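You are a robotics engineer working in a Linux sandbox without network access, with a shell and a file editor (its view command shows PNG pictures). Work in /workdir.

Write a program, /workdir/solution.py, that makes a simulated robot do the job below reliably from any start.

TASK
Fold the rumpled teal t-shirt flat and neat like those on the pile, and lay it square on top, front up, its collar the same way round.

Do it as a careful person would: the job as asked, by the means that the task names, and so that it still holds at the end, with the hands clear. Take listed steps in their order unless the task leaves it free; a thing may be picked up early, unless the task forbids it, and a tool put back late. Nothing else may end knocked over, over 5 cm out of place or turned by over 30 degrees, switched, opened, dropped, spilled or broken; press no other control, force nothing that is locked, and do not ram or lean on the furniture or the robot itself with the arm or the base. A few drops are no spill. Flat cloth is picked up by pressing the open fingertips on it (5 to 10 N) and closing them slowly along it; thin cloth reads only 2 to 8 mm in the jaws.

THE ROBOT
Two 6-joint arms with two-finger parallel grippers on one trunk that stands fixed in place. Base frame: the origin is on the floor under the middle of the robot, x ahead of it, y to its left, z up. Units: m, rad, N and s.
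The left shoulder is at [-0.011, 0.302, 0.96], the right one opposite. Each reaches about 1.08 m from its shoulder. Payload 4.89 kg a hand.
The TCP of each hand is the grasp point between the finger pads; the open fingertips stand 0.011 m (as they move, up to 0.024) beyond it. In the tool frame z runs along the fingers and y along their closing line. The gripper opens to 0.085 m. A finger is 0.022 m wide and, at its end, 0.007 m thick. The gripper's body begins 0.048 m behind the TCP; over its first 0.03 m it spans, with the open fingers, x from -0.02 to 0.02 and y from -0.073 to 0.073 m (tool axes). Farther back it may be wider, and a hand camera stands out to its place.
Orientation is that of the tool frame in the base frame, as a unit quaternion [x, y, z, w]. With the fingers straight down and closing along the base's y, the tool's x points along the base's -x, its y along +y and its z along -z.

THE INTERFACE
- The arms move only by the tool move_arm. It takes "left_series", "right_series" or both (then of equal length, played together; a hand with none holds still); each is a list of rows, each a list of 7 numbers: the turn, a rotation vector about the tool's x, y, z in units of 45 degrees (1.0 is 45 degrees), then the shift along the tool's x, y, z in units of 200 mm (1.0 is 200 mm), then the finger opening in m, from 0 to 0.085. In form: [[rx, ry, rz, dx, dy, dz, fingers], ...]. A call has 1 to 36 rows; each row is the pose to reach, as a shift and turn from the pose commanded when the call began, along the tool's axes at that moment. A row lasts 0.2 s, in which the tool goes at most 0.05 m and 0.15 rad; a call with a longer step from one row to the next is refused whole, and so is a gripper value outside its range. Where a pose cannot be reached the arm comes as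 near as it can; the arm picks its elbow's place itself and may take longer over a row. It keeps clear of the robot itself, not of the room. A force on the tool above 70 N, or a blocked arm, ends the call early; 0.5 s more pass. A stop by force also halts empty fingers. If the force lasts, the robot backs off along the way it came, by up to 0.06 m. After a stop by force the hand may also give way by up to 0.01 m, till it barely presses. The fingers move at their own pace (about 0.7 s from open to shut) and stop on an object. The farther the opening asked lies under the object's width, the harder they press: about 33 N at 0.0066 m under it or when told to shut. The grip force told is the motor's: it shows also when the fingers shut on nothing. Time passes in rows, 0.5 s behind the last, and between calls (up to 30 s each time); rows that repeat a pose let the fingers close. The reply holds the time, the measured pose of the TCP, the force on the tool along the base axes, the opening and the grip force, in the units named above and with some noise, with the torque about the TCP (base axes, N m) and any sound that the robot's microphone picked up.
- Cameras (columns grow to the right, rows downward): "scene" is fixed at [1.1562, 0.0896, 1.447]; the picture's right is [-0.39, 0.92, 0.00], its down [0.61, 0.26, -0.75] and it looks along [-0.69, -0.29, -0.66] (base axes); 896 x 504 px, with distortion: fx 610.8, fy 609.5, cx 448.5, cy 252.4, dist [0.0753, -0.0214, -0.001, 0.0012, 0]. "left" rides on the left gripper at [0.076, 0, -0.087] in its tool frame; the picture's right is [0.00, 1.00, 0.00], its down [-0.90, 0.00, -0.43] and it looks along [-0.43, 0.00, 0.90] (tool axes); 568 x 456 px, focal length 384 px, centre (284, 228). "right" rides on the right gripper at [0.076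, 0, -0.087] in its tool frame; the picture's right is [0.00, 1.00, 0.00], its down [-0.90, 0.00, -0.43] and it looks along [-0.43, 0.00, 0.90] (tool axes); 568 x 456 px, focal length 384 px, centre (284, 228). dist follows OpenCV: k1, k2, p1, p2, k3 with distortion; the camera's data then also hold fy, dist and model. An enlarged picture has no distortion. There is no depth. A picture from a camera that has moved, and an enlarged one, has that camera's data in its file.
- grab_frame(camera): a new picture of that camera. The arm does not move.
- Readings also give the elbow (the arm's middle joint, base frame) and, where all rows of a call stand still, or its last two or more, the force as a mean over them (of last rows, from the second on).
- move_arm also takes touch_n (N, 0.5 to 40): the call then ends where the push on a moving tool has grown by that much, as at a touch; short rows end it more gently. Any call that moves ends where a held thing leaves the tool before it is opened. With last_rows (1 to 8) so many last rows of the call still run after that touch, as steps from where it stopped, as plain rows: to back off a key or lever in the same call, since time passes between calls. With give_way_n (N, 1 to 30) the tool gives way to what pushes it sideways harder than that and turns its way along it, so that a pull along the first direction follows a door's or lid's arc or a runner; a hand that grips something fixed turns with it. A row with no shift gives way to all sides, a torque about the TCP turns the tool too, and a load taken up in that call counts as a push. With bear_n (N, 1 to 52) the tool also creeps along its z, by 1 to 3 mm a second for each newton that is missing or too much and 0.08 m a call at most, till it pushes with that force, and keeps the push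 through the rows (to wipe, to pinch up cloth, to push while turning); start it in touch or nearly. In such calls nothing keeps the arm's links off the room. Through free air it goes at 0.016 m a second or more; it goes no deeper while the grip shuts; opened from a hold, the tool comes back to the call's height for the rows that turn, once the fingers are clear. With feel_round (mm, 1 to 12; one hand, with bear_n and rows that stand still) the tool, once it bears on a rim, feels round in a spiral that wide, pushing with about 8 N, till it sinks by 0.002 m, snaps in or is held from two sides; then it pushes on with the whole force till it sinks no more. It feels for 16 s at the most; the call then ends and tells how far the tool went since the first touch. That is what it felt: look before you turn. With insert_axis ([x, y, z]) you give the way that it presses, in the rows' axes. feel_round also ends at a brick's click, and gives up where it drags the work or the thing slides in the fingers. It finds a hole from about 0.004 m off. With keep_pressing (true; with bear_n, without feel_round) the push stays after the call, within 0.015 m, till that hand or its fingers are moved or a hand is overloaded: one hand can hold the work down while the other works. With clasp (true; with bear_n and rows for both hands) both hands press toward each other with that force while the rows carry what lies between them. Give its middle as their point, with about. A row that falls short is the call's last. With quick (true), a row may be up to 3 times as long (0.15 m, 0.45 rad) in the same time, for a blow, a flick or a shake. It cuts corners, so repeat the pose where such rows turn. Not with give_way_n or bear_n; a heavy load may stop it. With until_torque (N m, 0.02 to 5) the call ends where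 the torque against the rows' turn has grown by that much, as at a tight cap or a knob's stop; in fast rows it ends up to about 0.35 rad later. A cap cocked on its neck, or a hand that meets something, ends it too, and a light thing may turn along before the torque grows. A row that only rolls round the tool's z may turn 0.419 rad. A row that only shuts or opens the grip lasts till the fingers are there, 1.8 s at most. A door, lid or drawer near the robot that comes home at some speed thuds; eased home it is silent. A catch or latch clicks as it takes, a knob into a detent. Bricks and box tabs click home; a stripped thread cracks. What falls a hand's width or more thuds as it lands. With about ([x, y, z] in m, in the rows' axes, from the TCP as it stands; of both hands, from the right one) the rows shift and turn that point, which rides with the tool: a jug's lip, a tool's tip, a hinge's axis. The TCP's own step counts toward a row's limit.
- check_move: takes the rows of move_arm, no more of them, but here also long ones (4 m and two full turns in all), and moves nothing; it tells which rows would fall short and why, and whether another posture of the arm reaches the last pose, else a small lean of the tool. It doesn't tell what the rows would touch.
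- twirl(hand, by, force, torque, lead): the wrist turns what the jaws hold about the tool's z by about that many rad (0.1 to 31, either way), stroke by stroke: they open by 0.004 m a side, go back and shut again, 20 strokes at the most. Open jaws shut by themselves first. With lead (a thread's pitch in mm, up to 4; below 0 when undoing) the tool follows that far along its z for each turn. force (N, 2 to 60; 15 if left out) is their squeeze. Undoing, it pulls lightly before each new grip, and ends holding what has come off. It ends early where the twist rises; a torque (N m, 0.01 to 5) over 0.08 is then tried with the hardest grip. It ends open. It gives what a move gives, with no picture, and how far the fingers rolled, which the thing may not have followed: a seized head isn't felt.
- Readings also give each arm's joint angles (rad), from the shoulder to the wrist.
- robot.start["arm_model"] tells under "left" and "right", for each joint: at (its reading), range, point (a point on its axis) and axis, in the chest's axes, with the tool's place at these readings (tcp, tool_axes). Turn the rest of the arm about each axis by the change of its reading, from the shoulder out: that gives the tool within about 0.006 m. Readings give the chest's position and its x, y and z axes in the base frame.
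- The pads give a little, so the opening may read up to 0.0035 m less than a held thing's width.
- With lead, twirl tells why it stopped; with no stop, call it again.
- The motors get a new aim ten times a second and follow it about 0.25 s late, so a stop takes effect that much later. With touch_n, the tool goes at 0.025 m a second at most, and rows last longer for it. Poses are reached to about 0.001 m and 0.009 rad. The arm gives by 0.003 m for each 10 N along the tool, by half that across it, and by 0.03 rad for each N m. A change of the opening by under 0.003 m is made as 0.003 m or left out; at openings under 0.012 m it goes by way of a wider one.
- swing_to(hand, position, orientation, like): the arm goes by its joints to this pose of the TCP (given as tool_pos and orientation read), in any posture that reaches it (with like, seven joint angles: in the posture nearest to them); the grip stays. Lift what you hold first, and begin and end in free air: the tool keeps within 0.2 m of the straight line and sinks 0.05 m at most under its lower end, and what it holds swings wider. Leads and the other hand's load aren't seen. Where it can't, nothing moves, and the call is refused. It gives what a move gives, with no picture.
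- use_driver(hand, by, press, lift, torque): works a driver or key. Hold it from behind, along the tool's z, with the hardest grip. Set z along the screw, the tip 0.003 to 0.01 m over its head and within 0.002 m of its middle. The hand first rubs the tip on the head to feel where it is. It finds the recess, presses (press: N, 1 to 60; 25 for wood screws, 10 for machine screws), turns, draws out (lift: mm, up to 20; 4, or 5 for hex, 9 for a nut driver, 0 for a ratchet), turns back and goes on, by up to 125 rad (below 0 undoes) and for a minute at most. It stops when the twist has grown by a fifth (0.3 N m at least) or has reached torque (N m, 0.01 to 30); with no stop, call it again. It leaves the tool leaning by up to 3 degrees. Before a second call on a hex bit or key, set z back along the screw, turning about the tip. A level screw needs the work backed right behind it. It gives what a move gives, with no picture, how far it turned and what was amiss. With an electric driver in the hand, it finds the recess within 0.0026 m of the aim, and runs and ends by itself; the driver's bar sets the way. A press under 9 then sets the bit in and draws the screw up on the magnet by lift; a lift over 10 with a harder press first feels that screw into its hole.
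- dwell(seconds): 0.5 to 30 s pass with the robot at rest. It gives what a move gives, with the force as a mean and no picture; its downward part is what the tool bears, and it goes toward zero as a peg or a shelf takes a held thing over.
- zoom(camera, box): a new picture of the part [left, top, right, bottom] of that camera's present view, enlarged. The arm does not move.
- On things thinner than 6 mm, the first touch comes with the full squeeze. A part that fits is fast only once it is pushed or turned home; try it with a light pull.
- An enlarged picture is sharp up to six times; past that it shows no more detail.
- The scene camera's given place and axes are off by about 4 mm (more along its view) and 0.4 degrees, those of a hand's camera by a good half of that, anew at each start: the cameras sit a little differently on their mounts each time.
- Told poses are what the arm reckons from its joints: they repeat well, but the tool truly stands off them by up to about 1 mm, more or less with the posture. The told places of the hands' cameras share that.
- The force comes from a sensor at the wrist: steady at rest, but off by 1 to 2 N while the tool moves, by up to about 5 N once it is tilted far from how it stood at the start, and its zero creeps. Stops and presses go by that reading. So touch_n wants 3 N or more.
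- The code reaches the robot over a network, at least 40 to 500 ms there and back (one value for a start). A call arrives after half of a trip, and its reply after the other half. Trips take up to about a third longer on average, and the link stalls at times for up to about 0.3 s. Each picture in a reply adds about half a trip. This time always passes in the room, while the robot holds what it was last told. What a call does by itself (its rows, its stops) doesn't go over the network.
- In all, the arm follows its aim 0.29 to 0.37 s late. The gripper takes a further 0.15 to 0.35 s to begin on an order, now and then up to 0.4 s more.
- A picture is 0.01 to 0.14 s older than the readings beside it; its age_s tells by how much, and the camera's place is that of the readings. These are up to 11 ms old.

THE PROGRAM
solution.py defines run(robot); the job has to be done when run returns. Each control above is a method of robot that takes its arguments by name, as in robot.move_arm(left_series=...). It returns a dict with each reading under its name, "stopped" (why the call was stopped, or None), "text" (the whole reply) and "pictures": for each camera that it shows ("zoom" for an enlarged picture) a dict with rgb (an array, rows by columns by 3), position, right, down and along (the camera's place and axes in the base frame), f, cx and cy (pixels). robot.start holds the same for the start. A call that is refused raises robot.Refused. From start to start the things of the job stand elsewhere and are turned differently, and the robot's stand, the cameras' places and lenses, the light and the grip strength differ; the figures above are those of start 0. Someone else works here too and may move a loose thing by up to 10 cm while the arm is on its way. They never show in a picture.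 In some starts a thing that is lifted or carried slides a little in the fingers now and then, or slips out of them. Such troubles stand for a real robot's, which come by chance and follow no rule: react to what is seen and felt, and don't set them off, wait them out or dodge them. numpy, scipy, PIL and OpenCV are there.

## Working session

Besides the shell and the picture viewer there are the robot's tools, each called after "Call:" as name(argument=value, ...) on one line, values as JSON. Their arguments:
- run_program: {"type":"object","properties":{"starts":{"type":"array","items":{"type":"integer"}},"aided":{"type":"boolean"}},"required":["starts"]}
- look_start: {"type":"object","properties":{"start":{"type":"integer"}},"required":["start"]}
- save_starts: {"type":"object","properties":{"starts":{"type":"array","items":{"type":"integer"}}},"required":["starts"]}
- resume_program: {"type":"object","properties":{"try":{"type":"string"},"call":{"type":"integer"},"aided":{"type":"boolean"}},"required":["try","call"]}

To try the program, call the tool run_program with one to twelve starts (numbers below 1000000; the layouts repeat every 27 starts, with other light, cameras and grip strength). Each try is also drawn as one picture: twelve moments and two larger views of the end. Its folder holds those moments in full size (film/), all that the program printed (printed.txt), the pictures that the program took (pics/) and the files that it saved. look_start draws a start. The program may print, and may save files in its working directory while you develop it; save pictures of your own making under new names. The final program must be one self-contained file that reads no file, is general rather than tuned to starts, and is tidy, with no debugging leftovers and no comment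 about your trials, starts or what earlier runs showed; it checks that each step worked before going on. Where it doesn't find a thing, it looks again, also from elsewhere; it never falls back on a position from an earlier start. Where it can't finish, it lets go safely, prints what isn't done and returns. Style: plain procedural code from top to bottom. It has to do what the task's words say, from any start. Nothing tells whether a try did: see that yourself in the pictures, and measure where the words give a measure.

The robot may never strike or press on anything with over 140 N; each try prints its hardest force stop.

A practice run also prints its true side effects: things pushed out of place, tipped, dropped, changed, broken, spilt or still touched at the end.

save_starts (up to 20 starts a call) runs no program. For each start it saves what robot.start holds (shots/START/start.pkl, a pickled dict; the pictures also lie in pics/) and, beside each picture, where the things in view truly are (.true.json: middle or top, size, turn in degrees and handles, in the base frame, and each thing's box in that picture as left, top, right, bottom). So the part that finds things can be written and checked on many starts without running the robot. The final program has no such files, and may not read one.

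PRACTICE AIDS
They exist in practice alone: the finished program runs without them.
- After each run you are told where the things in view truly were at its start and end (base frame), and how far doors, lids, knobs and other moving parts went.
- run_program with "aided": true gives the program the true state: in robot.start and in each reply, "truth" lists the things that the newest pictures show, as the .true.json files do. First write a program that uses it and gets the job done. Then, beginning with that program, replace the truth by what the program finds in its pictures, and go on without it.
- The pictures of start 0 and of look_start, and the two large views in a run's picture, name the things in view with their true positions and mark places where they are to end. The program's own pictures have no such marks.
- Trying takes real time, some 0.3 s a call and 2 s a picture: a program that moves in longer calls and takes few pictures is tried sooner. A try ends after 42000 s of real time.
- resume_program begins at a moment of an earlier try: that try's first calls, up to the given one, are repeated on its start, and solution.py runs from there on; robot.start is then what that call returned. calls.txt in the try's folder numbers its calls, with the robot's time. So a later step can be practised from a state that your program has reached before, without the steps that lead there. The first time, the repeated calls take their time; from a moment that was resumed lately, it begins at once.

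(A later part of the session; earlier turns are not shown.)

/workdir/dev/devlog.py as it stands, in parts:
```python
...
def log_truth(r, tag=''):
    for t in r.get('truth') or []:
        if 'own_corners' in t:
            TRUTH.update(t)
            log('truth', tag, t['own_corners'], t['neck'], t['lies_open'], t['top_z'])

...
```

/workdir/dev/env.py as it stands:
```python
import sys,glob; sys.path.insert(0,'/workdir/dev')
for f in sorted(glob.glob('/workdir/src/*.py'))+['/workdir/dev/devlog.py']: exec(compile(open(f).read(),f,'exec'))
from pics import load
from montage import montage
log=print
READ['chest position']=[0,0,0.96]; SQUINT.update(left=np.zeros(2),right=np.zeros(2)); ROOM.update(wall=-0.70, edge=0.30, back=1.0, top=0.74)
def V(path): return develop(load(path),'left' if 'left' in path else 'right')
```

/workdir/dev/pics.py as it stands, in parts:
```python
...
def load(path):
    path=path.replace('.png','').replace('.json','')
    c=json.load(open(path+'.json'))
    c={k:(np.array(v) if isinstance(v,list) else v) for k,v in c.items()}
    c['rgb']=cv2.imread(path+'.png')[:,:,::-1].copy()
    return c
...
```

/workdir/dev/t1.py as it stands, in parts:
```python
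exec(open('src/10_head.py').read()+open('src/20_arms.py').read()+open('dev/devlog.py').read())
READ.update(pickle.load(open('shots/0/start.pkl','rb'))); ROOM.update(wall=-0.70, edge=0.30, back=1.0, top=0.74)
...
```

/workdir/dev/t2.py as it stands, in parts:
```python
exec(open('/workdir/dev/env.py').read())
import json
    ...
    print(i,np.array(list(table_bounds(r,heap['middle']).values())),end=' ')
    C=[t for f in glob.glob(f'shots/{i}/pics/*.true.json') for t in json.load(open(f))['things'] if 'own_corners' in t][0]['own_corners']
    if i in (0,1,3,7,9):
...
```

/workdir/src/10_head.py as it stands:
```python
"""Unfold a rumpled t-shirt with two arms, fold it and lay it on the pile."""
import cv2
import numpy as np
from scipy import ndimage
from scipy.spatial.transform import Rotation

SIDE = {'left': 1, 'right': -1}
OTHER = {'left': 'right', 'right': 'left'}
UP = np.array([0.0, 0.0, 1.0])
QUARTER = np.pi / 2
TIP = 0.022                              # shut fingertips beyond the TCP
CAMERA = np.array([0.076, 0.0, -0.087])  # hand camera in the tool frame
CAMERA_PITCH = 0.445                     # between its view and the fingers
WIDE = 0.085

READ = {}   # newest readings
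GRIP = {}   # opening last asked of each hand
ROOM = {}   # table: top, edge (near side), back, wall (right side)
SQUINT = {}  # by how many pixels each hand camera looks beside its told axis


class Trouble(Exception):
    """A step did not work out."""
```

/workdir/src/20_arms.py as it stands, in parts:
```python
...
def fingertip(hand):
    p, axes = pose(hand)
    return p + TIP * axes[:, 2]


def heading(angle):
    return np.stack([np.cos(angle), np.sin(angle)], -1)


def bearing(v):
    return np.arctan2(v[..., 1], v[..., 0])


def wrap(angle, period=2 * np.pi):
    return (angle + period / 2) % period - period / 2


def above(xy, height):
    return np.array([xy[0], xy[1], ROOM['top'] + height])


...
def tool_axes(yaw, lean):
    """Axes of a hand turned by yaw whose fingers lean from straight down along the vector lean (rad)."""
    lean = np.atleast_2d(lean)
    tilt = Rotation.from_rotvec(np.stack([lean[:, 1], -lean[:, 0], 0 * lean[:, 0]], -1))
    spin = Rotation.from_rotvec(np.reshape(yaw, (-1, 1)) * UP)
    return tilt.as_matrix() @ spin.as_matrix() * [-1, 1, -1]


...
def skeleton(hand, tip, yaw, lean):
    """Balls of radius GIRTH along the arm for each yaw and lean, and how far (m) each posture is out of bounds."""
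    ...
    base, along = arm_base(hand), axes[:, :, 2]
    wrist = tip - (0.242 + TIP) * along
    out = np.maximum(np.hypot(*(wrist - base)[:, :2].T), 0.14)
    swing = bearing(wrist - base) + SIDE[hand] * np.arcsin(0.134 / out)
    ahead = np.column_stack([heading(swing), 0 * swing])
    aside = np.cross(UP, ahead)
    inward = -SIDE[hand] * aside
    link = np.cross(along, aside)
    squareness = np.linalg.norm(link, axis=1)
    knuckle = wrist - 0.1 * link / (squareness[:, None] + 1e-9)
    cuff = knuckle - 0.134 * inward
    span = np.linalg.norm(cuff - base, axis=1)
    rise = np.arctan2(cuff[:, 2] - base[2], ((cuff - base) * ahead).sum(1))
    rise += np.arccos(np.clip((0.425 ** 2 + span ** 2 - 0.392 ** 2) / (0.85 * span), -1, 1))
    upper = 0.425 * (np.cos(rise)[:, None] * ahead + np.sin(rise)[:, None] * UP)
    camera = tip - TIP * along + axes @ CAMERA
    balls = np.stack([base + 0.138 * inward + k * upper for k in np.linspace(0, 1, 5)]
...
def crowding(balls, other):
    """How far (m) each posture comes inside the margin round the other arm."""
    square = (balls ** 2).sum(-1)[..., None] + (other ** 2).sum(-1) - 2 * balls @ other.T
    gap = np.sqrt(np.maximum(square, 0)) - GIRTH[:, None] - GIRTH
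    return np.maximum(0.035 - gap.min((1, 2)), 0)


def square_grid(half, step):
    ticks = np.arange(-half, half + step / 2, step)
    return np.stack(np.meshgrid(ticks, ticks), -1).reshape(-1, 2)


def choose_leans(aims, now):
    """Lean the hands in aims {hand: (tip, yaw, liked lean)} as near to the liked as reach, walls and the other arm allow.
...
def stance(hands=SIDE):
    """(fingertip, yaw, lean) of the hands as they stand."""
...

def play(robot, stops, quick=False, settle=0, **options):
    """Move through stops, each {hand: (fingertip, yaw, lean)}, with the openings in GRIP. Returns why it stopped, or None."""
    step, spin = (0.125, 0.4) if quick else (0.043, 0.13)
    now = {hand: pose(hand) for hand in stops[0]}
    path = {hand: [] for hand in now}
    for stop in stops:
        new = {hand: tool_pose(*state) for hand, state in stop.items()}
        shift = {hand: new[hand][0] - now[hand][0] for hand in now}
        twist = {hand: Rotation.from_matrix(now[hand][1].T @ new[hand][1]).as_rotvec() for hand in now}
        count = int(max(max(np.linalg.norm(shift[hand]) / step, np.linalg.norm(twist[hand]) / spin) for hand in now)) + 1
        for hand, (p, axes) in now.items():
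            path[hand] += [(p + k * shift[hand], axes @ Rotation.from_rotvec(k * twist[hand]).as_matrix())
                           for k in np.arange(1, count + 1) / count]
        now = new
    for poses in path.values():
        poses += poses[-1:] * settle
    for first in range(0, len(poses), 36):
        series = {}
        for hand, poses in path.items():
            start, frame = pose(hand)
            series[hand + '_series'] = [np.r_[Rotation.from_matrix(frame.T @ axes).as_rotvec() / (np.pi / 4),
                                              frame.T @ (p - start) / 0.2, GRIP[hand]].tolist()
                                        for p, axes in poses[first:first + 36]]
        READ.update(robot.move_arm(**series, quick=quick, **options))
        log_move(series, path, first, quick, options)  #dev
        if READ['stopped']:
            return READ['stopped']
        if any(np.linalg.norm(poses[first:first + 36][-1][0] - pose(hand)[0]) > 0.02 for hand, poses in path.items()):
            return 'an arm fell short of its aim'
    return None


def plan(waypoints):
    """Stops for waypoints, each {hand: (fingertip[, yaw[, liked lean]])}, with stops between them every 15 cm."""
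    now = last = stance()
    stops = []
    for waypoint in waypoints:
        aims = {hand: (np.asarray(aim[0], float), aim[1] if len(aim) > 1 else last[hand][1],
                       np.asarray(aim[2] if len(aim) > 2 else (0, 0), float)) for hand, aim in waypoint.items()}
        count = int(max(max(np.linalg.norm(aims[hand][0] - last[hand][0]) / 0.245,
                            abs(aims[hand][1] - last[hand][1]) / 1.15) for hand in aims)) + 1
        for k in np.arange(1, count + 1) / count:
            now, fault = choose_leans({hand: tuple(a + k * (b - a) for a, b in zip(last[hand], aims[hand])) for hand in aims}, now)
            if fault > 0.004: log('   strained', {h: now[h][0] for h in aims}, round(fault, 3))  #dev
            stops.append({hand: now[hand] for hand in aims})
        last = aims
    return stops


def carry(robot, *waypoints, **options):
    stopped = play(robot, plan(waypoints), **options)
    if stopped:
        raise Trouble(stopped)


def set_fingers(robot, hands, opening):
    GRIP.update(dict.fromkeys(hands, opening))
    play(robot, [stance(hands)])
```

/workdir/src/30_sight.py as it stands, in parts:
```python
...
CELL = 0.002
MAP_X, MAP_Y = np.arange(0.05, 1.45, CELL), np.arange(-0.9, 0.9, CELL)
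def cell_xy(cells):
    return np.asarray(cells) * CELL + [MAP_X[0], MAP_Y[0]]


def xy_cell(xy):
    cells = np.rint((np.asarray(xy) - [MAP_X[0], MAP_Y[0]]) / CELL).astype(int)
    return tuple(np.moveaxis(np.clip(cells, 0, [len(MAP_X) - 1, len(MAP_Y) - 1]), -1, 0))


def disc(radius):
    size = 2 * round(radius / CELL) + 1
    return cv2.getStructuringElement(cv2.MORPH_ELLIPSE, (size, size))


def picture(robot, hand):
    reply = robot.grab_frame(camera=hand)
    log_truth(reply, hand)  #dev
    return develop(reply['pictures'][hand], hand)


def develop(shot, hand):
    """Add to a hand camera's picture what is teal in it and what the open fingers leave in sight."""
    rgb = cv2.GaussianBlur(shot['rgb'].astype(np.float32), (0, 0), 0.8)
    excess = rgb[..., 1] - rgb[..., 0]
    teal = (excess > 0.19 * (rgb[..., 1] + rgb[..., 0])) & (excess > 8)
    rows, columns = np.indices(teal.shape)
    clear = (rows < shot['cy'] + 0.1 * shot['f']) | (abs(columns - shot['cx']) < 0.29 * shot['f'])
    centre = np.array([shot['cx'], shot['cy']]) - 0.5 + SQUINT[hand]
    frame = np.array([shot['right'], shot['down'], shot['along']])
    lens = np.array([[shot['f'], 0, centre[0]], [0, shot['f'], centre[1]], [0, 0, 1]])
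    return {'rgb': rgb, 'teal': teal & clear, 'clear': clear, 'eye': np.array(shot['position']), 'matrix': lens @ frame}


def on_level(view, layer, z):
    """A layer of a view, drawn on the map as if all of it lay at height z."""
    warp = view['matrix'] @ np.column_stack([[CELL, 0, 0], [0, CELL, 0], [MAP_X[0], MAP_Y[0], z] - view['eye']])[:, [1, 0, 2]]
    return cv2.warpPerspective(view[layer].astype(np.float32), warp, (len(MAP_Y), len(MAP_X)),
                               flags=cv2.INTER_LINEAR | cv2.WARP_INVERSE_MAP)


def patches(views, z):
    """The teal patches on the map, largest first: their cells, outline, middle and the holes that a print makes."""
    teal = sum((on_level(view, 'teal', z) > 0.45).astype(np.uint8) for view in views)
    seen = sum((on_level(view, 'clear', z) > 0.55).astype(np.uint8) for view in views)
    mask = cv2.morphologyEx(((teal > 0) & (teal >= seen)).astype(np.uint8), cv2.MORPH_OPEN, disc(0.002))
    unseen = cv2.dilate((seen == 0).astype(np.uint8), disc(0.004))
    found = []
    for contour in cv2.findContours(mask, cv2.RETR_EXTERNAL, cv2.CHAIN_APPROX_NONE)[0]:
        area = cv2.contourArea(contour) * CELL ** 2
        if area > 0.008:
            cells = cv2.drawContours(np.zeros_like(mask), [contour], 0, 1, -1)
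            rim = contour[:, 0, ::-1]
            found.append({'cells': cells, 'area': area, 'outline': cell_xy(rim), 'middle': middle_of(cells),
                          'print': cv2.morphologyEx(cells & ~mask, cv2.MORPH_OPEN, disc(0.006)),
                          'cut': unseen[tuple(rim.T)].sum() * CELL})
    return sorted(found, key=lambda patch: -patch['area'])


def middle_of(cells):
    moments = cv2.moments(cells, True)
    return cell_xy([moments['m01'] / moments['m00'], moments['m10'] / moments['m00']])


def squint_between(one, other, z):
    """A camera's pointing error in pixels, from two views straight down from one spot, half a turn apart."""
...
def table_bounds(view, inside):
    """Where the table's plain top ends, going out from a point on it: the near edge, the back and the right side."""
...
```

View /workdir/view/a.png

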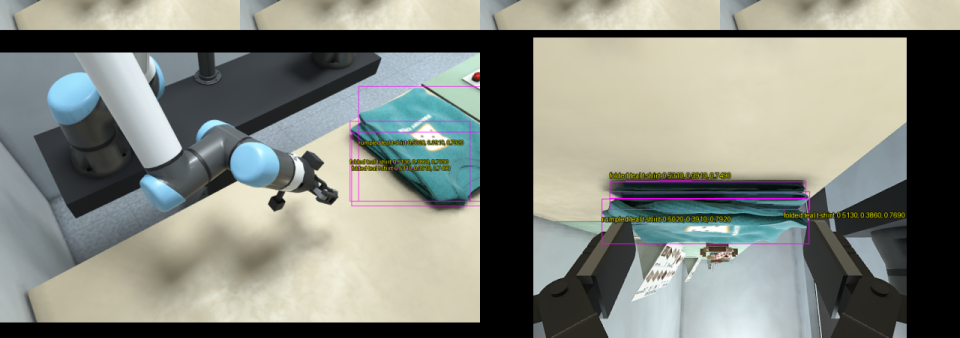

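```bash
cd /workdir && python3 - <<'EOF'
s=open('src/20_arms.py').read()
s=s.replace('''def play(robot, stops, quick=False, settle=0, **options):''','''def play(robot, stops, pace=SLOW, settle=0, **options):''')
s=s.replace('''    step, spin = (0.125, 0.4) if quick else (0.043, 0.13)
''','')
s=s.replace('''        count = int(max(max(np.linalg.norm(shift[hand]) / step, np.linalg.norm(twist[hand]) / spin) for hand in now)) + 1''','''        count = int(max(max(norm(shift[hand]), norm(twist[hand]) / 3.1) for hand in now) / pace) + 1''')
s=s.replace("quick=quick, **options","quick=pace > SLOW, **options").replace("first, quick, options)","first, pace > SLOW, options)")
s=s.replace("np.linalg.norm","norm").replace("with stops between them every 15 cm","with more stops on the long legs")
s+='''
def viewpoint(eye, pitch, yaw=0.0):
    """The aim that puts a hand's camera at eye, looking pitch ahead of straight down."""
    lean = (pitch - CAMERA_PITCH) * heading(yaw)
    return eye + tool_axes(yaw, lean)[0] @ (TIP * UP - CAMERA), yaw, lean


def raise_hands(hands, height):
    """A waypoint that takes those of the hands that are lower straight up to this height over the table."""
    return {hand: (np.r_[tip[:2], max(tip[2], ROOM['top'] + height)], yaw, lean)
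            for hand, (tip, yaw, lean) in stance(hands).items()}


def pinch_aims(spots, height):
    """Aims for spots {hand: (xy, yaw)}. The hands tilt only about their closing line, so both fingertips bear alike."""
    turns, tilts = (square_grid(0.72, 0.06) * [1.25, 1]).T
    options, balls = {}, {hand: skeleton(hand, *state)[0][0] for hand, state in stance().items()}
    for hand, (xy, yaw) in spots.items():
        leans = tilts[:, None] * heading(yaw + turns)
        options[hand] = leans, *skeleton(hand, above(xy, height + 0.005), yaw + turns, leans)
    aims, faults = {}, {}
    for hand in 3 * sorted(spots, reverse=True):
        leans, mine, fault = options[hand]
        fault = fault + crowding(mine, balls[OTHER[hand]])
        best = np.argmin(tilts ** 2 + turns ** 2 + 100 * fault)
        tip = above(spots[hand][0], height + 0.002 + 0.009 * abs(np.sin(tilts[best])))
        aims[hand], balls[hand], faults[hand] = (tip, spots[hand][1] + turns[best], leans[best]), mine[best], fault[best]
    return aims, max(faults.values())


def pinch(robot, spots, opening=0.04, height=0.0):
    """Press the open fingertips on the cloth at spots {hand: (xy, yaw)} and shut them."""
    aims, fault = pinch_aims(spots, height)
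    log('pinch', {h: (np.array(s[0]), round(s[1], 2), round(aims[h][1], 2)) for h, s in spots.items()}, round(fault, 3))  #dev
    if fault > 0.02:
        raise Trouble('the cloth lies out of reach')

    def over(rise):
        return {hand: (tip + rise * UP, yaw, lean) for hand, (tip, yaw, lean) in aims.items()}

    GRIP.update(dict.fromkeys(aims, opening))
    stopped = play(robot, plan([over(0.13)]) + [over(rise) for rise in (0.045, 0.015, 0.004, 0)], FAST)
    if stopped:
        raise Trouble(stopped)
    GRIP.update(dict.fromkeys(aims, 0.0))
    play(robot, [over(0.001)])
    if not all(holding(hand) for hand in aims):
        raise Trouble('the pinch missed the cloth')


def holding(hand):
    return GRIP[hand] == 0 and READ[hand + '_gripper_width'] > 0.0008

'''
open('src/20_arms.py','w').write(s)
s=open('src/10_head.py').read()
s=s.replace("from scipy import","from numpy.linalg import norm\nfrom scipy import",1).replace("WIDE = 0.085\n","WIDE = 0.085\nSLOW, BRISK, FAST = 0.043, 0.07, 0.125    # m in a row\n")
s=s.replace("SQUINT = {}","PILE = {}   # middle, facing (toward the collar), length, width, height, side (its right edge), home (its first place)\nSQUINT = {}")
open('src/10_head.py','w').write(s)
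s=open('src/30_sight.py').read()
s=s.replace("0.29 * shot['f']","0.31 * shot['f']")
s=s.replace('''def picture(robot, hand):
    reply = robot.grab_frame(camera=hand)
    log_truth(reply, hand)  #dev
    return develop(reply['pictures'][hand], hand)
''','''def shoot(robot, hand):
    reply = robot.grab_frame(camera=hand)
    if hand == 'right': log_truth(reply, hand)  #dev
    return reply['pictures'][hand]
''')
s=s.replace('''def patches(views, z):
    """The teal patches on the map, largest first: their cells, outline, middle and the holes that a print makes."""''','''def patches(views, z, left_end=1.0):
    """The teal patches on the map, largest first, with the holes that a print makes and the outline that is cut from view."""''')
s=s.replace("((teal > 0) & (teal >= seen)).astype","((teal > 0) & (teal >= seen) & (MAP_Y < left_end)).astype")
open('src/30_sight.py','w').write(s)
EOF
cat > src/40_shapes.py <<'EOF'

# ---------------------------------------------------------------- shapes

# Half the outline of the spread shirt: (toward the hem, to the side) from the middle between the collar's tips.
COLLAR_TIP, SHOULDER, SLEEVE_TIP, HEM_CORNER = np.array([[0, 0.074], [0.062, 0.208], [0.162, 0.36], [0.67, 0.24]])
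NECK = np.array([[0.023, 0], [0.021, 0.025], [0.014, 0.052], COLLAR_TIP, [0.021, 0.096], [0.036, 0.14]])
MIRROR = np.array([1, -1])


def dots(*lines, spacing=0.008):
    """Evenly spaced points along polylines."""
    return np.vstack([np.linspace(a, b, int(norm(np.subtract(b, a)) / spacing) + 1, endpoint=False)
                      for line in lines for a, b in zip(line, line[1:])])


def place(frame, points):
    """Points of a frame (origin, angle) in the base frame."""
    origin, angle = frame
    return origin + np.asarray(points) @ heading(np.array([angle, angle + QUARTER]))


def local(frame, points):
    origin, angle = frame
    return (points - origin) @ heading(np.array([angle, angle + QUARTER])).T


def fit(patch, pattern, angles, near=None, cap=0.02):
    """The frame in which a part of the shirt's outline best matches a patch's outline, and the mean distance left."""
    rim = np.ones_like(patch['cells'])
    rim[xy_cell(patch['outline'])] = 0
    distance = np.minimum(cv2.distanceTransform(rim, cv2.DIST_L2, 5) * CELL, cap)
    tips = patch['outline'][::3]
    if near is not None:
        tips = tips[np.argsort(norm(tips - near, axis=1))[:16]]

    def best(tips, angles):
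        trials = []
        for angle in angles:
            origins = tips - place((0, angle), COLLAR_TIP)
            misfits = distance[xy_cell(origins[:, None] + place((0, angle), pattern))].mean(1)
            trials.append(((origins[np.argmin(misfits)], angle), misfits.min()))
        return min(trials, key=lambda trial: trial[1])

    frame = best(tips, angles)[0]
    return best(place(frame, COLLAR_TIP) + square_grid(0.008, 0.002), frame[1] + np.linspace(-0.05, 0.05, 9))


def covers(patch, points):
    return patch['cells'][xy_cell(points)] > 0


def edge_point(patch, start, angle, reach=0.3):
    """The last point of a patch on a ray."""
    ray = start + np.arange(0, reach, CELL / 2)[:, None] * heading(angle)
    return ray[np.flatnonzero(np.r_[True, covers(patch, ray[1:])])[-1]]


def farthest(patch, angle, near=None, radius=0.08):
    """The point of the outline, or of its part round near, that lies farthest in a direction."""
    points = patch['outline']
    if near is not None:
        apart = norm(points - near, axis=1)
        points = points[apart <= max(radius, apart.min())]
    return points[np.argmax(points @ heading(angle))]


def inward(patch, tip, depth):
    """The point that lies this deep in the cloth behind a tip of its outline."""
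    around = tip + dots(*[[(0, 0), 0.04 * heading(angle)] for angle in np.arange(0, 6.28, 0.1)])
    return tip + depth * heading(bearing((around - tip)[covers(patch, around)].sum(0)))


def loose_ends(patch):
    """The narrow parts that stick out of a heap, largest first, each as its tip and the direction in which it points."""
    body = cv2.morphologyEx(patch['cells'], cv2.MORPH_OPEN, disc(0.032))
    away = cv2.distanceTransform(1 - body, cv2.DIST_L2, 5) * patch['cells'] * CELL
    count, labels = cv2.connectedComponents((away > 0.003).astype(np.uint8))
    ends = []
    for label in np.argsort(-np.bincount(labels.ravel())[1:])[:4] + 1:
        cells = np.argwhere(labels == label)
        far = away[tuple(cells.T)]
        if len(cells) * CELL ** 2 > 1.5e-4:
            tip = cell_xy(cells[far > far.max() - 0.004].mean(0))
            ends.append((tip, bearing(tip - inward(patch, tip, 1))))
            log('   end', tip, len(cells) * 0.04, round(far.max(), 3), round(ends[-1][1], 2))  #dev
    return ends


def oblong(patch, angle):
    """The rectangle round a patch, turned nearest to angle: its frame, its length and width, and how full it is."""
    turned = np.radians(cv2.minAreaRect(patch['outline'].astype(np.float32))[2])
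    angle += wrap(turned - angle, QUARTER)
    points = local((0, angle), patch['outline'])
    size = np.ptp(points, axis=0) + CELL
    return (place((0, angle), (points.min(0) + points.max(0)) / 2), angle), size, patch['area'] / size.prod()


def edge_line(patch, frame, stations, side):
    """A frame along the straight line that best follows a patch's edge on one side (+1 or -1) of a frame's first axis."""
    points = local(frame, np.array([edge_point(patch, place(frame, (u, 0)), frame[1] + side * QUARTER) for u in stations]))
    slope, offset = np.polyfit(*points.T, 1)
    return place(frame, (0, offset)), frame[1] + np.arctan(slope)


def shows_print(patch):
    return patch['print'].sum() * CELL ** 2 > 0.001


def near_half(patch):
    """The frames of body and collar if the shirt lies collar to the right with its near half spread out, else None."""
    pattern = dots(NECK, [NECK[-1], SHOULDER], [(0.33, 0.247), HEM_CORNER, (0.67, -0.08)], spacing=0.015)
    body, misfit = fit(patch, pattern, QUARTER + np.arange(-0.36, 0.37, 0.04))
    collar, collar_misfit = fit(patch, dots(NECK[:3] * MIRROR, NECK, [NECK[-1], (0.047, 0.172)]),
                                body[1] + np.arange(-0.2, 0.21, 0.05), place(body, COLLAR_TIP))
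    filled = covers(patch, place(body, square_grid(1, 0.2) * [0.27, 0.14] + [0.36, 0.06])).mean()
    log('   near half', body, round(misfit, 4), collar, round(collar_misfit, 4), filled)  #dev
    return (body, collar) if misfit < 0.0105 and collar_misfit < 0.005 and filled > 0.96 else None

EOF
cat > src/50_room.py <<'EOF'

# ---------------------------------------------------------------- table and pile

def glance(robot, aims):
    """Take the open hands to aims and return what their cameras show."""
    GRIP.update(dict.fromkeys(aims, WIDE))
    low = [hand for hand in aims if fingertip(hand)[2] < ROOM['top'] + 0.1]
    carry(robot, *([raise_hands(aims, 0.13)] if low else []), aims, pace=FAST, settle=1)
    return {hand: shoot(robot, hand) for hand in aims}


def looks_folded(patch):
    size, filled = oblong(patch, 0)[1:]
    return shows_print(patch) and filled > 0.8 and size.min() > 0.18


def find_things(robot):
    """Rough places of the pile and of the rumpled shirt, and the pictures in which they were found."""
    for x, left_y, right_y in (0.4, 0.42, -0.22), (0.55, 0.25, -0.15), (0.3, 0.6, -0.3):
        shots = glance(robot, {'left': viewpoint([x, left_y, ROOM['top'] + 0.72], 0.2),
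                               'right': viewpoint([x, right_y, ROOM['top'] + 0.72], 0.2)})
        piles = [patch for patch in patches([develop(shots['left'], 'left')], ROOM['top']) if looks_folded(patch)]
        heaps = [patch for patch in patches([develop(shots['right'], 'right')], ROOM['top'])
                 if piles and norm(patch['middle'] - piles[0]['middle']) > 0.25]
        if heaps:
            return piles[0], heaps[0], shots
    raise Trouble('the shirt and the pile were not both found')


def print_height(views):
    """The level at which two views agree on where the pile's print is."""
    rays = []
    for view in views:
        marks = [patch for patch in patches([view], ROOM['top']) if shows_print(patch)]
        if not marks:
            raise Trouble('the pile was lost from sight')
        rays.append(above(middle_of(max(marks, key=lambda patch: patch['print'].sum())['print']), 0) - view['eye'])
    reach = np.linalg.lstsq(np.column_stack([rays[0], -rays[1]]), views[1]['eye'] - views[0]['eye'], rcond=None)[0]
    if norm(views[0]['eye'] + reach[0] * rays[0] - views[1]['eye'] - reach[1] * rays[1]) > 0.012:
        raise Trouble('the pile moved while it was measured')
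    return views[0]['eye'][2] + reach[0] * rays[0][2]


def survey(robot):
    """True the hand cameras, feel the table's height and find its edges and the pile."""
    pile, heap, first = find_things(robot)
    eyes = {'left': above([0.52, pile['middle'][1] - 0.13], 0.62), 'right': above([0.52, -0.2], 0.62)}
    ROOM.update(table_bounds(develop(first['right'], 'right'), heap['middle']))
    turned = [glance(robot, {hand: viewpoint(eye, 0, yaw) for hand, eye in eyes.items()}) for yaw in (QUARTER, -QUARTER)]
    for hand in SIDE:
        squint = squint_between(*[develop(shots[hand], hand) for shots in turned], ROOM['top'])
        if squint is not None and norm(squint) < 7:
            SQUINT[hand] = SQUINT[hand] + squint
    pile_top = print_height([develop(shots['left'], 'left') for shots in (first, turned[1])])
    log('squint', SQUINT, 'pile top', pile_top)  #dev

    bare = [max(ROOM['edge'] + 0.15, 0.5), (pile['outline'][:, 1].min() + heap['outline'][:, 1].max()) / 2]
    ROOM['top'] = pile_top - 0.12
    GRIP['left'] = 0.0
    carry(robot, {'left': (above(bare, 0.17), 0), 'right': (fingertip('right'), 0)},
          {'left': (above(bare, 0.11), 0), 'right': (fingertip('right'), 0)}, pace=FAST)
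    if not play(robot, plan([{'left': (above(bare, 0), 0)}]), touch_n=4):
        raise Trouble('the table was not felt')
    ROOM['top'] = fingertip('left')[2] - 0.002
    ROOM.update(table_bounds(develop(first['right'], 'right'), heap['middle']))
    PILE.update(height=pile_top - ROOM['top'], middle=pile['middle'], side=pile['outline'][:, 1].min())
    carry(robot, raise_hands(['left'], 0.12), pace=FAST)
    log('room', ROOM, PILE)  #dev


def look_at_shirt(robot, height=0.004):
    """The shirt's patch as both hand cameras see it from above, taking its rim to be this high."""
    x = min(ROOM['edge'] + 0.22, 0.56)
    pitch = np.arctan2(ROOM['edge'] + 0.27 - x, 0.68)
    for nearer in 0, 0.1:
        shots = glance(robot, {hand: viewpoint(above([x - nearer, ROOM['wall'] + 0.5 + 0.21 * side], 0.68), pitch)
                               for hand, side in SIDE.items()})
        views = [develop(shot, hand) for hand, shot in shots.items()]
        for patch in patches(views, ROOM['top'] + height):
            if patch['outline'][:, 1].max() > PILE['side'] + 0.1 and patch['outline'][:, 1].min() > PILE['side'] - 0.13:
                PILE['side'] = patch['outline'][:, 1].min()
        found = patches(views, ROOM['top'] + height, PILE['side'] - 0.005)
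        if found and found[0]['area'] > 0.03:
            log('look', round(found[0]['area'], 3), 'cut', round(found[0]['cut'], 2), 'print', found[0]['print'].sum() * 0.04, 'side', round(PILE['side'], 3))  #dev
            save_map(views, found[0])  #dev
            return found[0]
    raise Trouble('the shirt is not on the table')


def look_at_pile(robot, height):
    """The patch of the pile and what lies on it, as the left camera sees it, taking its rim to be this high."""
    middle = PILE['middle']
    for rise in 0.52, 0.56, 0.66:
        x = np.clip(middle[0] - 0.03, 0.42, 0.68)
        shot = glance(robot, {'left': viewpoint(above([x, middle[1]], rise), np.arctan2(middle[0] + 0.02 - x, rise))})['left']
        found = [patch for patch in patches([develop(shot, 'left')], ROOM['top'] + height) if patch['area'] > 0.04]
        if found:
            patch = min(found, key=lambda patch: norm(patch['middle'] - middle))
            middle = patch['middle']
            if patch['cut'] < 0.02:
                save_map([develop(shot, 'left')], patch, height)  #dev
                return patch
    raise Trouble('the pile is not in full view')


def measure_pile(robot):
    patch = look_at_pile(robot, PILE['height'] - 0.004)
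    collar = fit(patch, dots(NECK[:5] * MIRROR, NECK[:5]), np.arange(-np.pi, np.pi, 0.1))[0]
    (middle, facing), size, _ = oblong(patch, bearing(collar[0] - patch['middle']))
    PILE.update(middle=middle, facing=facing, size=size, side=patch['outline'][:, 1].min())
    PILE.setdefault('home', middle)
    log('pile', PILE)  #dev


def push_pile(robot, distance):
    """Slide the pile to the left (or, below 0, to the right) with the open left fingers low on its side."""
    way = np.sign(distance)
    angle = PILE['facing'] + way * QUARTER

    def at(advance, height):
        spot = PILE['middle'] + (advance - PILE['size'][1] / 2 - 0.008) * heading(angle)
        return {'left': (above(spot, height), PILE['facing'] - way * QUARTER, 0.3 * heading(angle))}

    GRIP['left'] = WIDE
    carry(robot, at(-0.05, 0.12), at(-0.04, 0.02), at(-0.035, 0), pace=FAST)
    carry(robot, at(-0.01, 0), at(0.005, 0), at(abs(distance) - 0.01, 0), at(abs(distance), 0), at(abs(distance), 0),
          at(abs(distance) - 0.04, 0), at(abs(distance) - 0.06, 0.11))
    PILE['middle'] = PILE['middle'] + abs(distance) * heading(angle)
    PILE['side'] += distance

EOF
cat > src/60_steps.py <<'EOF'

# ---------------------------------------------------------------- spreading the shirt

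def line_hold(left, right):
    """Pinch spots for two points that are to be held apart: the fingers close across the line between them."""
    angle = bearing(left - right)
    return {'left': (left, angle - np.pi), 'right': (right, angle)}


def abreast(x, y, span, height):
    return {hand: (above([x, y + side * span / 2], height), -side * QUARTER) for hand, side in SIDE.items()}


def lane():
    """The y round which the shirt is laid: clear of the wall and the pile, and in reach of both hands."""
    return min(max(ROOM['wall'] + 0.46, -0.16), PILE['side'] - 0.39)


def far_line(drop):
    """The x up to which cloth that hangs this low is drawn onto the table."""
    return min(max(ROOM['edge'], 0.25) + drop + 0.04, ROOM['back'] - 0.09, 1.055)


def hang(robot, y, span, drop):
    """Lift the held cloth until it hangs free, at the place from which it is drawn out."""
    x = max(far_line(drop) - drop - 0.08, 0.27)
    here = (fingertip('left') + fingertip('right')) / 2
    apart = norm(fingertip('left') - fingertip('right'))
    carry(robot, raise_hands(SIDE, 0.025), raise_hands(SIDE, 0.09),
          abreast(0.6 * here[0] + 0.4 * x, (here[1] + y) / 2, min(span, (apart + span) / 2), 0.65 * drop),
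          abreast(x + 0.03, y, span, drop), abreast(x, y, span, drop + 0.03), pace=BRISK, settle=1)


def lay_out(robot, y, span, drop):
    """Draw the hanging cloth out over the table, away from the robot, and let it go."""
    start, end = fingertip('left')[0], far_line(drop)
    low = 0.014 + 0.08 * max(end - 0.92, 0)
    carry(robot, abreast(start + 0.05, y, span, drop - 0.07), abreast(end - 0.25, y, span, 0.21),
          abreast(end - 0.06, y, span, 0.05), abreast(end, y, span, low))
    set_fingers(robot, SIDE, 0.035)


def tension():
    return (READ['right_force'][1] - READ['left_force'][1]) / 2


def open_by_ends(robot, left, right):
    """Lift the shirt by two ends, draw them apart until it is taut and lay it out. Returns how far apart they came."""
    pinch(robot, {'left': (left, -QUARTER), 'right': (right, QUARTER)}, opening=0.045)
    spans = [span for span in (0.45, 0.6, 0.68, 0.72) if span > min(norm(left - right) - 0.03, 0.7)]
    hang(robot, lane(), spans[0], 0.56)
    x, span = fingertip('left')[0], spans[0]
    for wider in spans[1:]:
        if tension() > 2.5:
            break
        span = wider
        carry(robot, abreast(x, lane(), span, 0.55))
    lay_out(robot, lane(), span - 0.02 * (tension() > 2.5), 0.48)
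    return span


def open_heap(robot, heap):
    """Take the heap by the two largest ends that stick out toward the robot, as seen from close by."""
    for _ in range(3):
        eye = above([max(heap['outline'][:, 0].min() - 0.06, 0.3), heap['middle'][1]], 0.4)
        view = develop(glance(robot, {'right': viewpoint(eye, 0.35)})['right'], 'right')
        found = patches([view], ROOM['top'] + 0.008, PILE['side'] - 0.02)
        if not found:
            raise Trouble('the shirt has moved')
        moved = abs(found[0]['outline'][:, 0].min() - heap['outline'][:, 0].min()) + abs(found[0]['middle'][1] - heap['middle'][1])
        heap = found[0]
        if moved < 0.06:
            break
    save_map([view], heap)  #dev
    tips = [tip for tip, _ in loose_ends(heap) if tip[0] < heap['outline'][:, 0].min() + 0.12][:2]
    if len(tips) < 2 or abs(tips[0][1] - tips[1][1]) < 0.075:
        return False
    right, left = sorted((inward(heap, tip, 0.014) for tip in tips), key=lambda spot: spot[1])
    open_by_ends(robot, left, right)
    return True


def draw_out(robot, shirt, tip):
    """Hang the shirt from one point and trail it to the left. The corner farthest from that point ends up on the right."""
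    x = max(ROOM['edge'] + 0.2, 0.5)
    pinch(robot, {'right': (inward(shirt, tip, 0.016), 0)}, opening=0.045)
    way = [(-0.15, 0.55), (-0.34, 0.8), (-0.36, 0.82)], [(-0.33, 0.66), (0, 0.3), (0.3, 0.06), (0.38, 0.02)]
    up, down = ([{'right': (above([x, lane() + y], height), 0)} for y, height in part] for part in way)
    carry(robot, raise_hands(['right'], 0.03), raise_hands(['right'], 0.15), *up, pace=BRISK, settle=2)
    carry(robot, *down, pace=BRISK)
    set_fingers(robot, ['right'], 0.04)


def open_by_side(robot, shirt, collar, side):
    """Lift the shirt by the shoulder and the hem corner of one side and lay it out flat. Returns whether both showed."""
    angle = collar[1]
    shoulder = edge_point(shirt, place(collar, (0.13, 0.17 * side)), angle + side * 2.68, 0.14)
    corner = farthest(shirt, angle + side * np.pi / 4, place(collar, HEM_CORNER * [1, side]), 0.16)
    length = norm(corner - place(collar, COLLAR_TIP * [1, side]))
    log('   side', side, shoulder, corner, round(length, 3), local(collar, corner), local(collar, shoulder))  #dev
    if not (0.62 < length < 0.73 and norm(local(collar, corner) - HEM_CORNER * [1, side]) < 0.15
            and norm(local(collar, shoulder) - SHOULDER * [1, side]) < 0.05):
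        return False
    pinch(robot, line_hold(inward(shirt, corner, 0.018), inward(shirt, shoulder, 0.016)))
    hang(robot, lane() + 0.03, 0.575, 0.56)
    lay_out(robot, lane() + 0.03, 0.575, 0.56)
    return True


def spread(robot, shirt, notes):
    """One move toward a shirt that lies flat and front up with its collar to the right. Returns whether it does already."""
    flat = near_half(shirt)
    if flat and shows_print(shirt):
        return True
    trailed, notes['trailed'] = notes['trailed'], 0
    collar, misfit = fit(shirt, dots(NECK * MIRROR, NECK), np.arange(-np.pi, np.pi, 0.1))
    log('   collar', collar, round(misfit, 4))  #dev
    if flat or (misfit < 0.0045 and shirt['area'] > 0.14 and covers(shirt, place(collar, (0.1, 0)))):
        collar = (flat[1][0], flat[0][1]) if flat else collar
        if np.sin(collar[1]) > 0 and any(open_by_side(robot, shirt, collar, side) for side in (1, -1)):
            return False
        trailed = int(np.sin(collar[1]) < 0)
    elif not notes['touched']:
        notes['touched'] = True
        if open_heap(robot, shirt):
            return False
    left, right = farthest(shirt, QUARTER), farthest(shirt, -QUARTER)
    if trailed >= 2 and left[1] - right[1] > 0.66:
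        open_by_ends(robot, inward(shirt, left, 0.016), inward(shirt, right, 0.016))
    else:
        draw_out(robot, shirt, right)
        notes['trailed'] = trailed + 1
    return False


# ---------------------------------------------------------------- folding

def turn_over(robot, shirt):
    """Lift the spread shirt along its near fold line and lay it face down; that side falls onto its back."""
    body, collar = near_half(shirt)
    half = PILE['size'][1] / 2
    side = max(local(body, edge_point(shirt, place(body, (u, 0)), body[1] + QUARTER))[1] for u in (0.54, 0.58, 0.62))
    hem = edge_point(shirt, place(body, (0.5, side - HEM_CORNER[1] + half)), body[1])
    shoulder = edge_point(shirt, place(collar, (0.15, half)), collar[1] + np.pi)
    pinch(robot, line_hold(hem - 0.016 * heading(body[1]), shoulder + 0.016 * heading(collar[1])))
    hang(robot, lane() + 0.018, 0.596, 0.5)
    lay_out(robot, lane() + 0.018, 0.596, 0.5)


def swing_over(robot, line, height, lead_in=()):
    """Carry the held points in an arc over a line (a frame), let go, and stroke on to lay the pinched tips flat."""
    start = lead_in[-1] if lead_in else stance()
    spots = {hand: local(line, aim[0][:2]) for hand, aim in start.items()}

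    def at(turn, beyond=0.0):
        return {hand: (above(place(line, (u, v * np.cos(turn) - np.sign(v) * beyond)),
                             0.005 + 0.75 * abs(v) * np.sin(turn) + height * min(turn, 1)),) for hand, (u, v) in spots.items()}

    carry(robot, *lead_in, *[at(turn) for turn in np.linspace(0, np.pi, 8)[1:]])
    set_fingers(robot, SIDE, 0.035)
    play(robot, plan([at(np.pi, 0.04)]))


def fold_near_side(robot, shirt):
    """Fold the near side and its sleeve onto the back, having drawn the shirt close enough for the next fold."""
    flat = near_half(shirt)
    if not flat or shows_print(shirt):
        return False
    body, collar = flat
    far = edge_line(shirt, body, np.linspace(0.07, 0.6, 12), -1)
    half = local(far, collar[0])[1]
    bulge = -local(far, shirt['outline'])[:, 1].min()
    log('   far edge', far, 'half', round(half, 3), 'bulge', round(bulge, 3))  #dev
    if abs(half - PILE['size'][1] / 2) > 0.025 or abs(far[1] - body[1]) > 0.09 or bulge > 0.02:
        return False
    width = PILE['size'][1] + np.clip(half - PILE['size'][1] / 2, -0.005, 0.005)
    line = place(far, (0, width)), far[1]
    corner = farthest(shirt, body[1] + np.pi / 4, place(body, HEM_CORNER))
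    on_table = {**shirt, 'outline': shirt['outline'][shirt['outline'][:, 0] > ROOM['edge'] + 0.02]}
    sleeve = farthest(on_table, body[1] + QUARTER + 0.4, place(collar, SLEEVE_TIP), 0.12)
    pinch(robot, {'left': (inward(shirt, corner, 0.018), -QUARTER), 'right': (inward(shirt, sleeve, 0.018), QUARTER)})
    pull = max(place(line, (0.33, 0))[0] - max(0.61, ROOM['edge'] + 0.04), 0)
    lead_in = []
    if pull > 0.02:
        lead_in = [{hand: (above(fingertip(hand) - [way, 0, 0], 0.02),) for hand in SIDE} for way in (0.01, pull - 0.012)]
        line = line[0] - [pull, 0], line[1]
    swing_over(robot, line, 0.012, lead_in)
    return True


def fold_in_half(robot, shirt):
    """Fold the hem end of the strip up toward the collar."""
    (middle, angle), size, filled = oblong(shirt, QUARTER)
    stations = np.linspace(-0.27, 0.27, 12)
    near, far = (edge_line(shirt, (middle, angle), stations, side) for side in (1, -1))
    width = norm(near[0] - far[0])
    log('   strip', middle, round(angle, 3), size, round(filled, 2), 'width', round(width, 3), 'taper', round(near[1] - far[1], 3))  #dev
    if abs(size[0] - HEM_CORNER[0]) > 0.05 or abs(width - PILE['size'][1]) > 0.022 or size[1] > width + 0.04:
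        return False
    axis = (near[0] + far[0]) / 2, (near[1] + far[1]) / 2
    spots = {}
    for hand, side in SIDE.items():
        rim = edge_point(shirt, place(axis, (size[0] / 2 - 0.05, 0)), axis[1] + side * QUARTER)
        hem = edge_point(shirt, place((rim, axis[1]), (-0.05, -0.02 * side)), axis[1])
        spots[hand] = hem - 0.016 * heading(axis[1]), axis[1] - QUARTER
    pinch(robot, spots)
    collar_end = local(axis, shirt['outline'])[:, 0].min()
    swing_over(robot, (place(axis, (collar_end + PILE['size'][0] + 0.014, 0)), axis[1] - QUARTER), 0.022)
    return True


# ---------------------------------------------------------------- stacking

def across(spot, height, angle, half):
    """Both hands at half to either side of a spot, the right one toward angle."""
    return {hand: (above(spot - side * half * heading(angle), height), angle) for hand, side in SIDE.items()}


def way_onto_pile(middle, half):
    """Waypoints that set the hanging packet's collar down at the pile's far edge and lay the rest toward the near one."""
    length = PILE['size'][0]
    way = [(length + 0.012, length + 0.045), (length + 0.015, length - 0.02), (0.52 * length, 0.57 * length), (0.065, 0.08), (0.024, 0.024)]
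    return [across(middle + (along - length / 2) * heading(PILE['facing']), PILE['height'] + height, PILE['facing'] - QUARTER, half)
            for along, height in way]


def shift_needed(half):
    """How far the pile has to come to the right for both hands to reach all over it."""
    for shift in np.arange(0, 0.31, 0.025):
        now, worst = stance(), 0
        for waypoint in way_onto_pile(PILE['middle'] + shift * heading(PILE['facing'] - QUARTER), half)[::2]:
            now, fault = choose_leans({hand: (*aim, np.zeros(2)) for hand, aim in waypoint.items()}, now)
            worst = max(worst, fault)
        if worst < 0.002 and max(norm(lean) for _, _, lean in now.values()) < 0.45:
            break
    return shift


def stack(robot, shirt):
    """Lift the packet by the corners of its fold and lay it on the pile; that turns it front up."""
    (middle, angle), size, filled = oblong(shirt, QUARTER)
    log('   packet', middle, round(angle, 3), size, round(filled, 2))  #dev
    if abs(size - PILE['size']).max() > 0.04 or filled < 0.8:
        return False
    corners = {}
    for hand, side in SIDE.items():
        rim = edge_point(shirt, place((middle, angle), (size[0] / 2 - 0.035, 0)), angle + side * QUARTER)
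        corners[hand] = edge_point(shirt, place((rim, angle), (-0.05, -0.018 * side)), angle) - 0.012 * heading(angle)
    half, fold = norm(corners['left'] - corners['right']) / 2 + 0.001, (corners['left'] + corners['right']) / 2
    measure_pile(robot)
    shift = min(shift_needed(half), PILE['side'] - shirt['outline'][:, 1].max() - 0.08)
    log('   shift', shift)  #dev
    if shift > 0:
        push_pile(robot, -shift - 0.01)
        measure_pile(robot)
    pinch(robot, {hand: (spot, angle - QUARTER) for hand, spot in corners.items()}, opening=0.05, height=0.001)
    way = way_onto_pile(PILE['middle'], half)
    high = size[0] + PILE['height'] + 0.05
    lift = [across(fold - back * heading(angle), height, angle - QUARTER, half) for back, height in ((0.012, 0.08), (0.12, 0.26), (0.17, 0.38))]
    midway = across((middle + PILE['middle']) / 2, high, (angle + PILE['facing']) / 2 - QUARTER, half)
    carry(robot, *lift, midway, way[0], settle=1)
    carry(robot, *way[1:])
    set_fingers(robot, SIDE, 0.035)
    carry(robot, raise_hands(SIDE, 0.16), {'left': (above(fingertip('left'), 0.3), 0), 'right': (above([0.5, -0.2], 0.35), 0)}, pace=FAST)
    return True


def let_go(robot):
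    """Lower whatever is still held onto the table and open the hands."""
    held = [hand for hand in SIDE if holding(hand) and fingertip(hand)[2] > ROOM['top'] + 0.14]
    if held:
        aims = abreast(max(ROOM['edge'] + 0.3, 0.55), lane(), 0.4, 0.1)
        play(robot, plan([raise_hands(SIDE, 0.3), aims]), BRISK)
    set_fingers(robot, SIDE, 0.05)


def run(robot):
    READ.update(robot.start)
    GRIP.update(dict.fromkeys(SIDE, WIDE))
    SQUINT.update(dict.fromkeys(SIDE, np.zeros(2)))
    ROOM.update(top=READ['chest position'][2] - 0.2, wall=-0.6, back=MAP_X[-1])
    stage, notes = 0, {'touched': False, 'trailed': 0}
    stage, notes = dev_resume(robot, stage, notes)  #dev
    if not PILE:  #dev
        survey(robot)
        measure_pile(robot)
    steps = [None, fold_near_side, fold_in_half, stack]
    for attempt in range(DEV_ROUNDS):
        dev_checkpoint(stage, notes)  #dev
        try:
            shirt = look_at_shirt(robot, [0.004, 0.005, 0.008, 0.011][stage])
            if stage == 0:
                if spread(robot, shirt, notes):
                    turn_over(robot, shirt)
                    stage = 1
            elif steps[stage](robot, shirt):
                stage += 1
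            else:
                log('MISFIT at stage', stage)  #dev
                if DEV_STOP: return  #dev
                stage = 0
        except Trouble as trouble:
            log('TROUBLE', trouble)  #dev
            if DEV_STOP: return  #dev
            let_go(robot)
        if stage == 4:
            break
    dev_checkpoint(stage, notes)  #dev
    if stage == 4:
        patch = look_at_pile(robot, PILE['height'] + 0.01)
        log('   stacked', oblong(patch, PILE['facing']))  #dev
        back = local((PILE['middle'], PILE['facing']), PILE['home'])[1]
        if back > 0.015:
            push_pile(robot, back)
            patch = look_at_pile(robot, PILE['height'] + 0.01)
            log('   back', oblong(patch, PILE['facing']))  #dev
        dev_final(robot)  #dev
EOF
cat >> dev/devlog.py <<'EOF'

DEV_ROUNDS, DEV_STOP = 7, True
MAPS = []
def save_map(views, patch, height=0.004):
    z = ROOM['top'] + height
    w = [on_level(v, 'clear', z) for v in views]
    a = (sum(on_level(v, 'rgb', z) * k[..., None] for v, k in zip(views, w)) / (sum(w)[..., None] + 1e-6)).astype(np.uint8)[..., ::-1].copy()
    a[xy_cell(patch['outline'])] = (0, 0, 255)
    r0, c0 = xy_cell([ROOM['edge'] - 0.06, ROOM['wall'] - 0.02])
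    MAPS.append((a, int(r0), int(c0))); write_map()

def write_map():
    a, r0, c0 = MAPS[-1]
    cv2.imwrite('map%02d.jpg' % len(MAPS), a[r0:r0 + 350, c0:c0 + 650])

_pinch = globals().get('pinch')
def pinch(robot, spots, *a, **k):
    if MAPS:
        for h, (xy, yaw) in spots.items():
            e = [tuple(int(c) for c in xy_cell(xy + s * 0.02 * heading(yaw + QUARTER)))[::-1] for s in (-1, 1)]
            cv2.line(MAPS[-1][0], *e, (0, 255, 255) if h == 'left' else (255, 0, 255), 2)
        write_map()
    return _pinch(robot, spots, *a, **k)

def dev_checkpoint(stage, notes):
    log('=== stage', stage, notes)
    pickle.dump((stage, notes, ROOM, PILE, SQUINT, GRIP), open('ck_%06.1f.pkl' % READ['clock'], 'wb'))

def dev_resume(robot, stage, notes):
    if robot.start['clock'] > 1:
        stage, notes, *dicts = pickle.load(open('/tmp/resume.pkl', 'rb'))
        for d, e in zip((ROOM, PILE, SQUINT, GRIP), dicts): d.update(e)
    return stage, notes

def dev_final(robot):
    m = PILE['middle']
    glance(robot, {'right': (above([max(m[0] - 0.03, 0.42), m[1] - 0.42], 0.12), QUARTER, (0, 0.8))})
EOF
cat > dev/build.sh <<'EOF'
#!/bin/bash
cd /workdir; cat src/*.py dev/devlog.py > solution.py; [ -n "$1" ] && echo "$1" >> solution.py; python3 -m py_compile solution.py
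EOF
chmod +x dev/build.sh; dev/build.sh
cat > dev/t3.py <<'EOF'
exec(open('/workdir/dev/env.py').read())
import json
for f in ['runs/012_start3/pics/050_right.png','runs/010_start3/pics/050_right.png','runs/011_start3/pics/050_right.png','runs/009_start3/pics/038_right.png','runs/009_start3/pics/049_right.png','runs/006_start3/pics/023_right.png']+sorted(glob.glob('runs/023_start3/pics/*right.png')):
    v=V(f); v['teal']=develop({**load(f),'cy':1e4},'right')['teal']; v['clear'][:]=True
    p=patches([v],0.744)[0]; print(f); t=time.time(); near_half(p); print(fit(p, dots(NECK * MIRROR, NECK), np.arange(-np.pi, np.pi, 0.1)),round(time.time()-t,2))
for i in range(12):
    C=[t for f in glob.glob(f'shots/{i}/pics/*.true.json') for t in json.load(open(f))['things'] if 'own_corners' in t][0]['own_corners']
    heap=patches([V(sorted(glob.glob(f'runs/017_start{i}/pics/*right.png'))[-1])],0.748)[0]
    L=[]; log=lambda *a: L.append(a[2])
    E=loose_ends(heap); ok=[tip[0] < heap['outline'][:, 0].min() + 0.12 for tip,_ in E]
    tips=[inward(heap,e[0],0.014) for e,o in zip(E,ok) if o]
    print(i,[round(l,1) for l,o in zip(L,ok) if o],tips[0]-C[2][:2],tips[1]-C[0][:2] if len(tips)>1 else None)
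EOF
python3 dev/t3.py
```

```text
runs/012_start3/pics/050_right.png
   near half (array([ 0.708, -0.47 ]), 1.5457963267948964) 0.0026 (array([ 0.712, -0.468]), 1.5707963267948963) 0.0011 0.9256198347107438
((array([ 0.712, -0.466]), 1.5959073464102116), 0.0023088092) 0.06
runs/010_start3/pics/050_right.png
   near half (array([ 0.676, -0.462]), 1.5982963267948964) 0.0024 (array([ 0.676, -0.458]), 1.5982963267948964) 0.001 0.9834710743801653
((array([ 0.678, -0.456]), 1.620907346410211), 0.0016451727) 0.06
runs/011_start3/pics/050_right.png
   near half (array([ 0.726, -0.459]), 1.6632963267948964) 0.0072 (array([ 0.727, -0.452]), 1.7007963267948962) 0.0015 0.9752066115702479
((array([ 0.729, -0.45 ]), 1.7334073464102109), 0.0011909092) 0.06
runs/009_start3/pics/038_right.png
   near half (array([ 0.67 , -0.444]), 1.5182963267948966) 0.0084 (array([ 0.672, -0.446]), 1.5182963267948966) 0.0014 0.9421487603305785
((array([ 0.668, -0.44 ]), 1.5959073464102116), 0.003227132) 0.06
runs/009_start3/pics/049_right.png
   near half (array([ 0.785, -0.422]), 1.7032963267948962) 0.011 (array([ 0.77, -0.44]), 1.5157963267948962) 0.0049 0.71900826446281
((array([ 0.843, -0.302]), -2.916592653589793), 0.006980127) 0.06
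runs/006_start3/pics/023_right.png
   near half (array([ 0.903, -0.441]), 1.7457963267948964) 0.0131 (array([ 0.917, -0.433]), 1.8582963267948962) 0.0086 0.6115702479338843
((array([ 0.554, -0.342]), 0.7834073464102104), 0.0035434822) 0.06
runs/023_start3/pics/037_right.png
   near half (array([ 0.572, -0.448]), 1.5182963267948966) 0.0092 (array([ 0.568, -0.448]), 1.5182963267948966) 0.0016 0.9752066115702479
((array([ 0.566, -0.446]), 1.5459073464102115), 0.0029261454) 0.06
runs/023_start3/pics/048_right.png
   near half (array([ 0.634, -0.49 ]), 1.5432963267948965) 0.0028 (array([ 0.64 , -0.491]), 1.5807963267948966) 0.0012 0.9669421487603306
((array([0.63 , 0.204]), -1.5915926535897917), 0.0057356595) 0.06
0 [31.7, 8.0, 5.0] [0.012 0.009] [ 0.016 -0.011]
1 [27.4, 7.4, 5.0] [0.    0.019] [0.02 0.  ]
2 [27.4, 8.0, 7.6] [0.006 0.019] [0.067 0.115]
3 [29.8, 12.0, 7.2] [0.005 0.012] [0.032 0.059]
4 [30.8, 20.3, 7.3] [0.008 0.016] [0.039 0.071]
5 [27.7, 26.0, 7.4] [0.007 0.016] [0.06  0.095]
6 [28.6, 8.2, 7.7] [-0.    0.02] [0.064 0.114]
7 [32.8, 8.1, 3.9] [0.01  0.012] [ 0.014 -0.009]
8 [30.0, 13.6, 7.2] [0.007 0.014] [0.036 0.063]
9 [31.2, 10.4, 7.9] [0.009 0.014] [0.036 0.058]
10 [29.0, 7.9, 7.0] [-0.     0.019] [0.014 0.002]
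11 [31.1, 15.8, 7.8] [0.013 0.011] [0.037 0.063]
```

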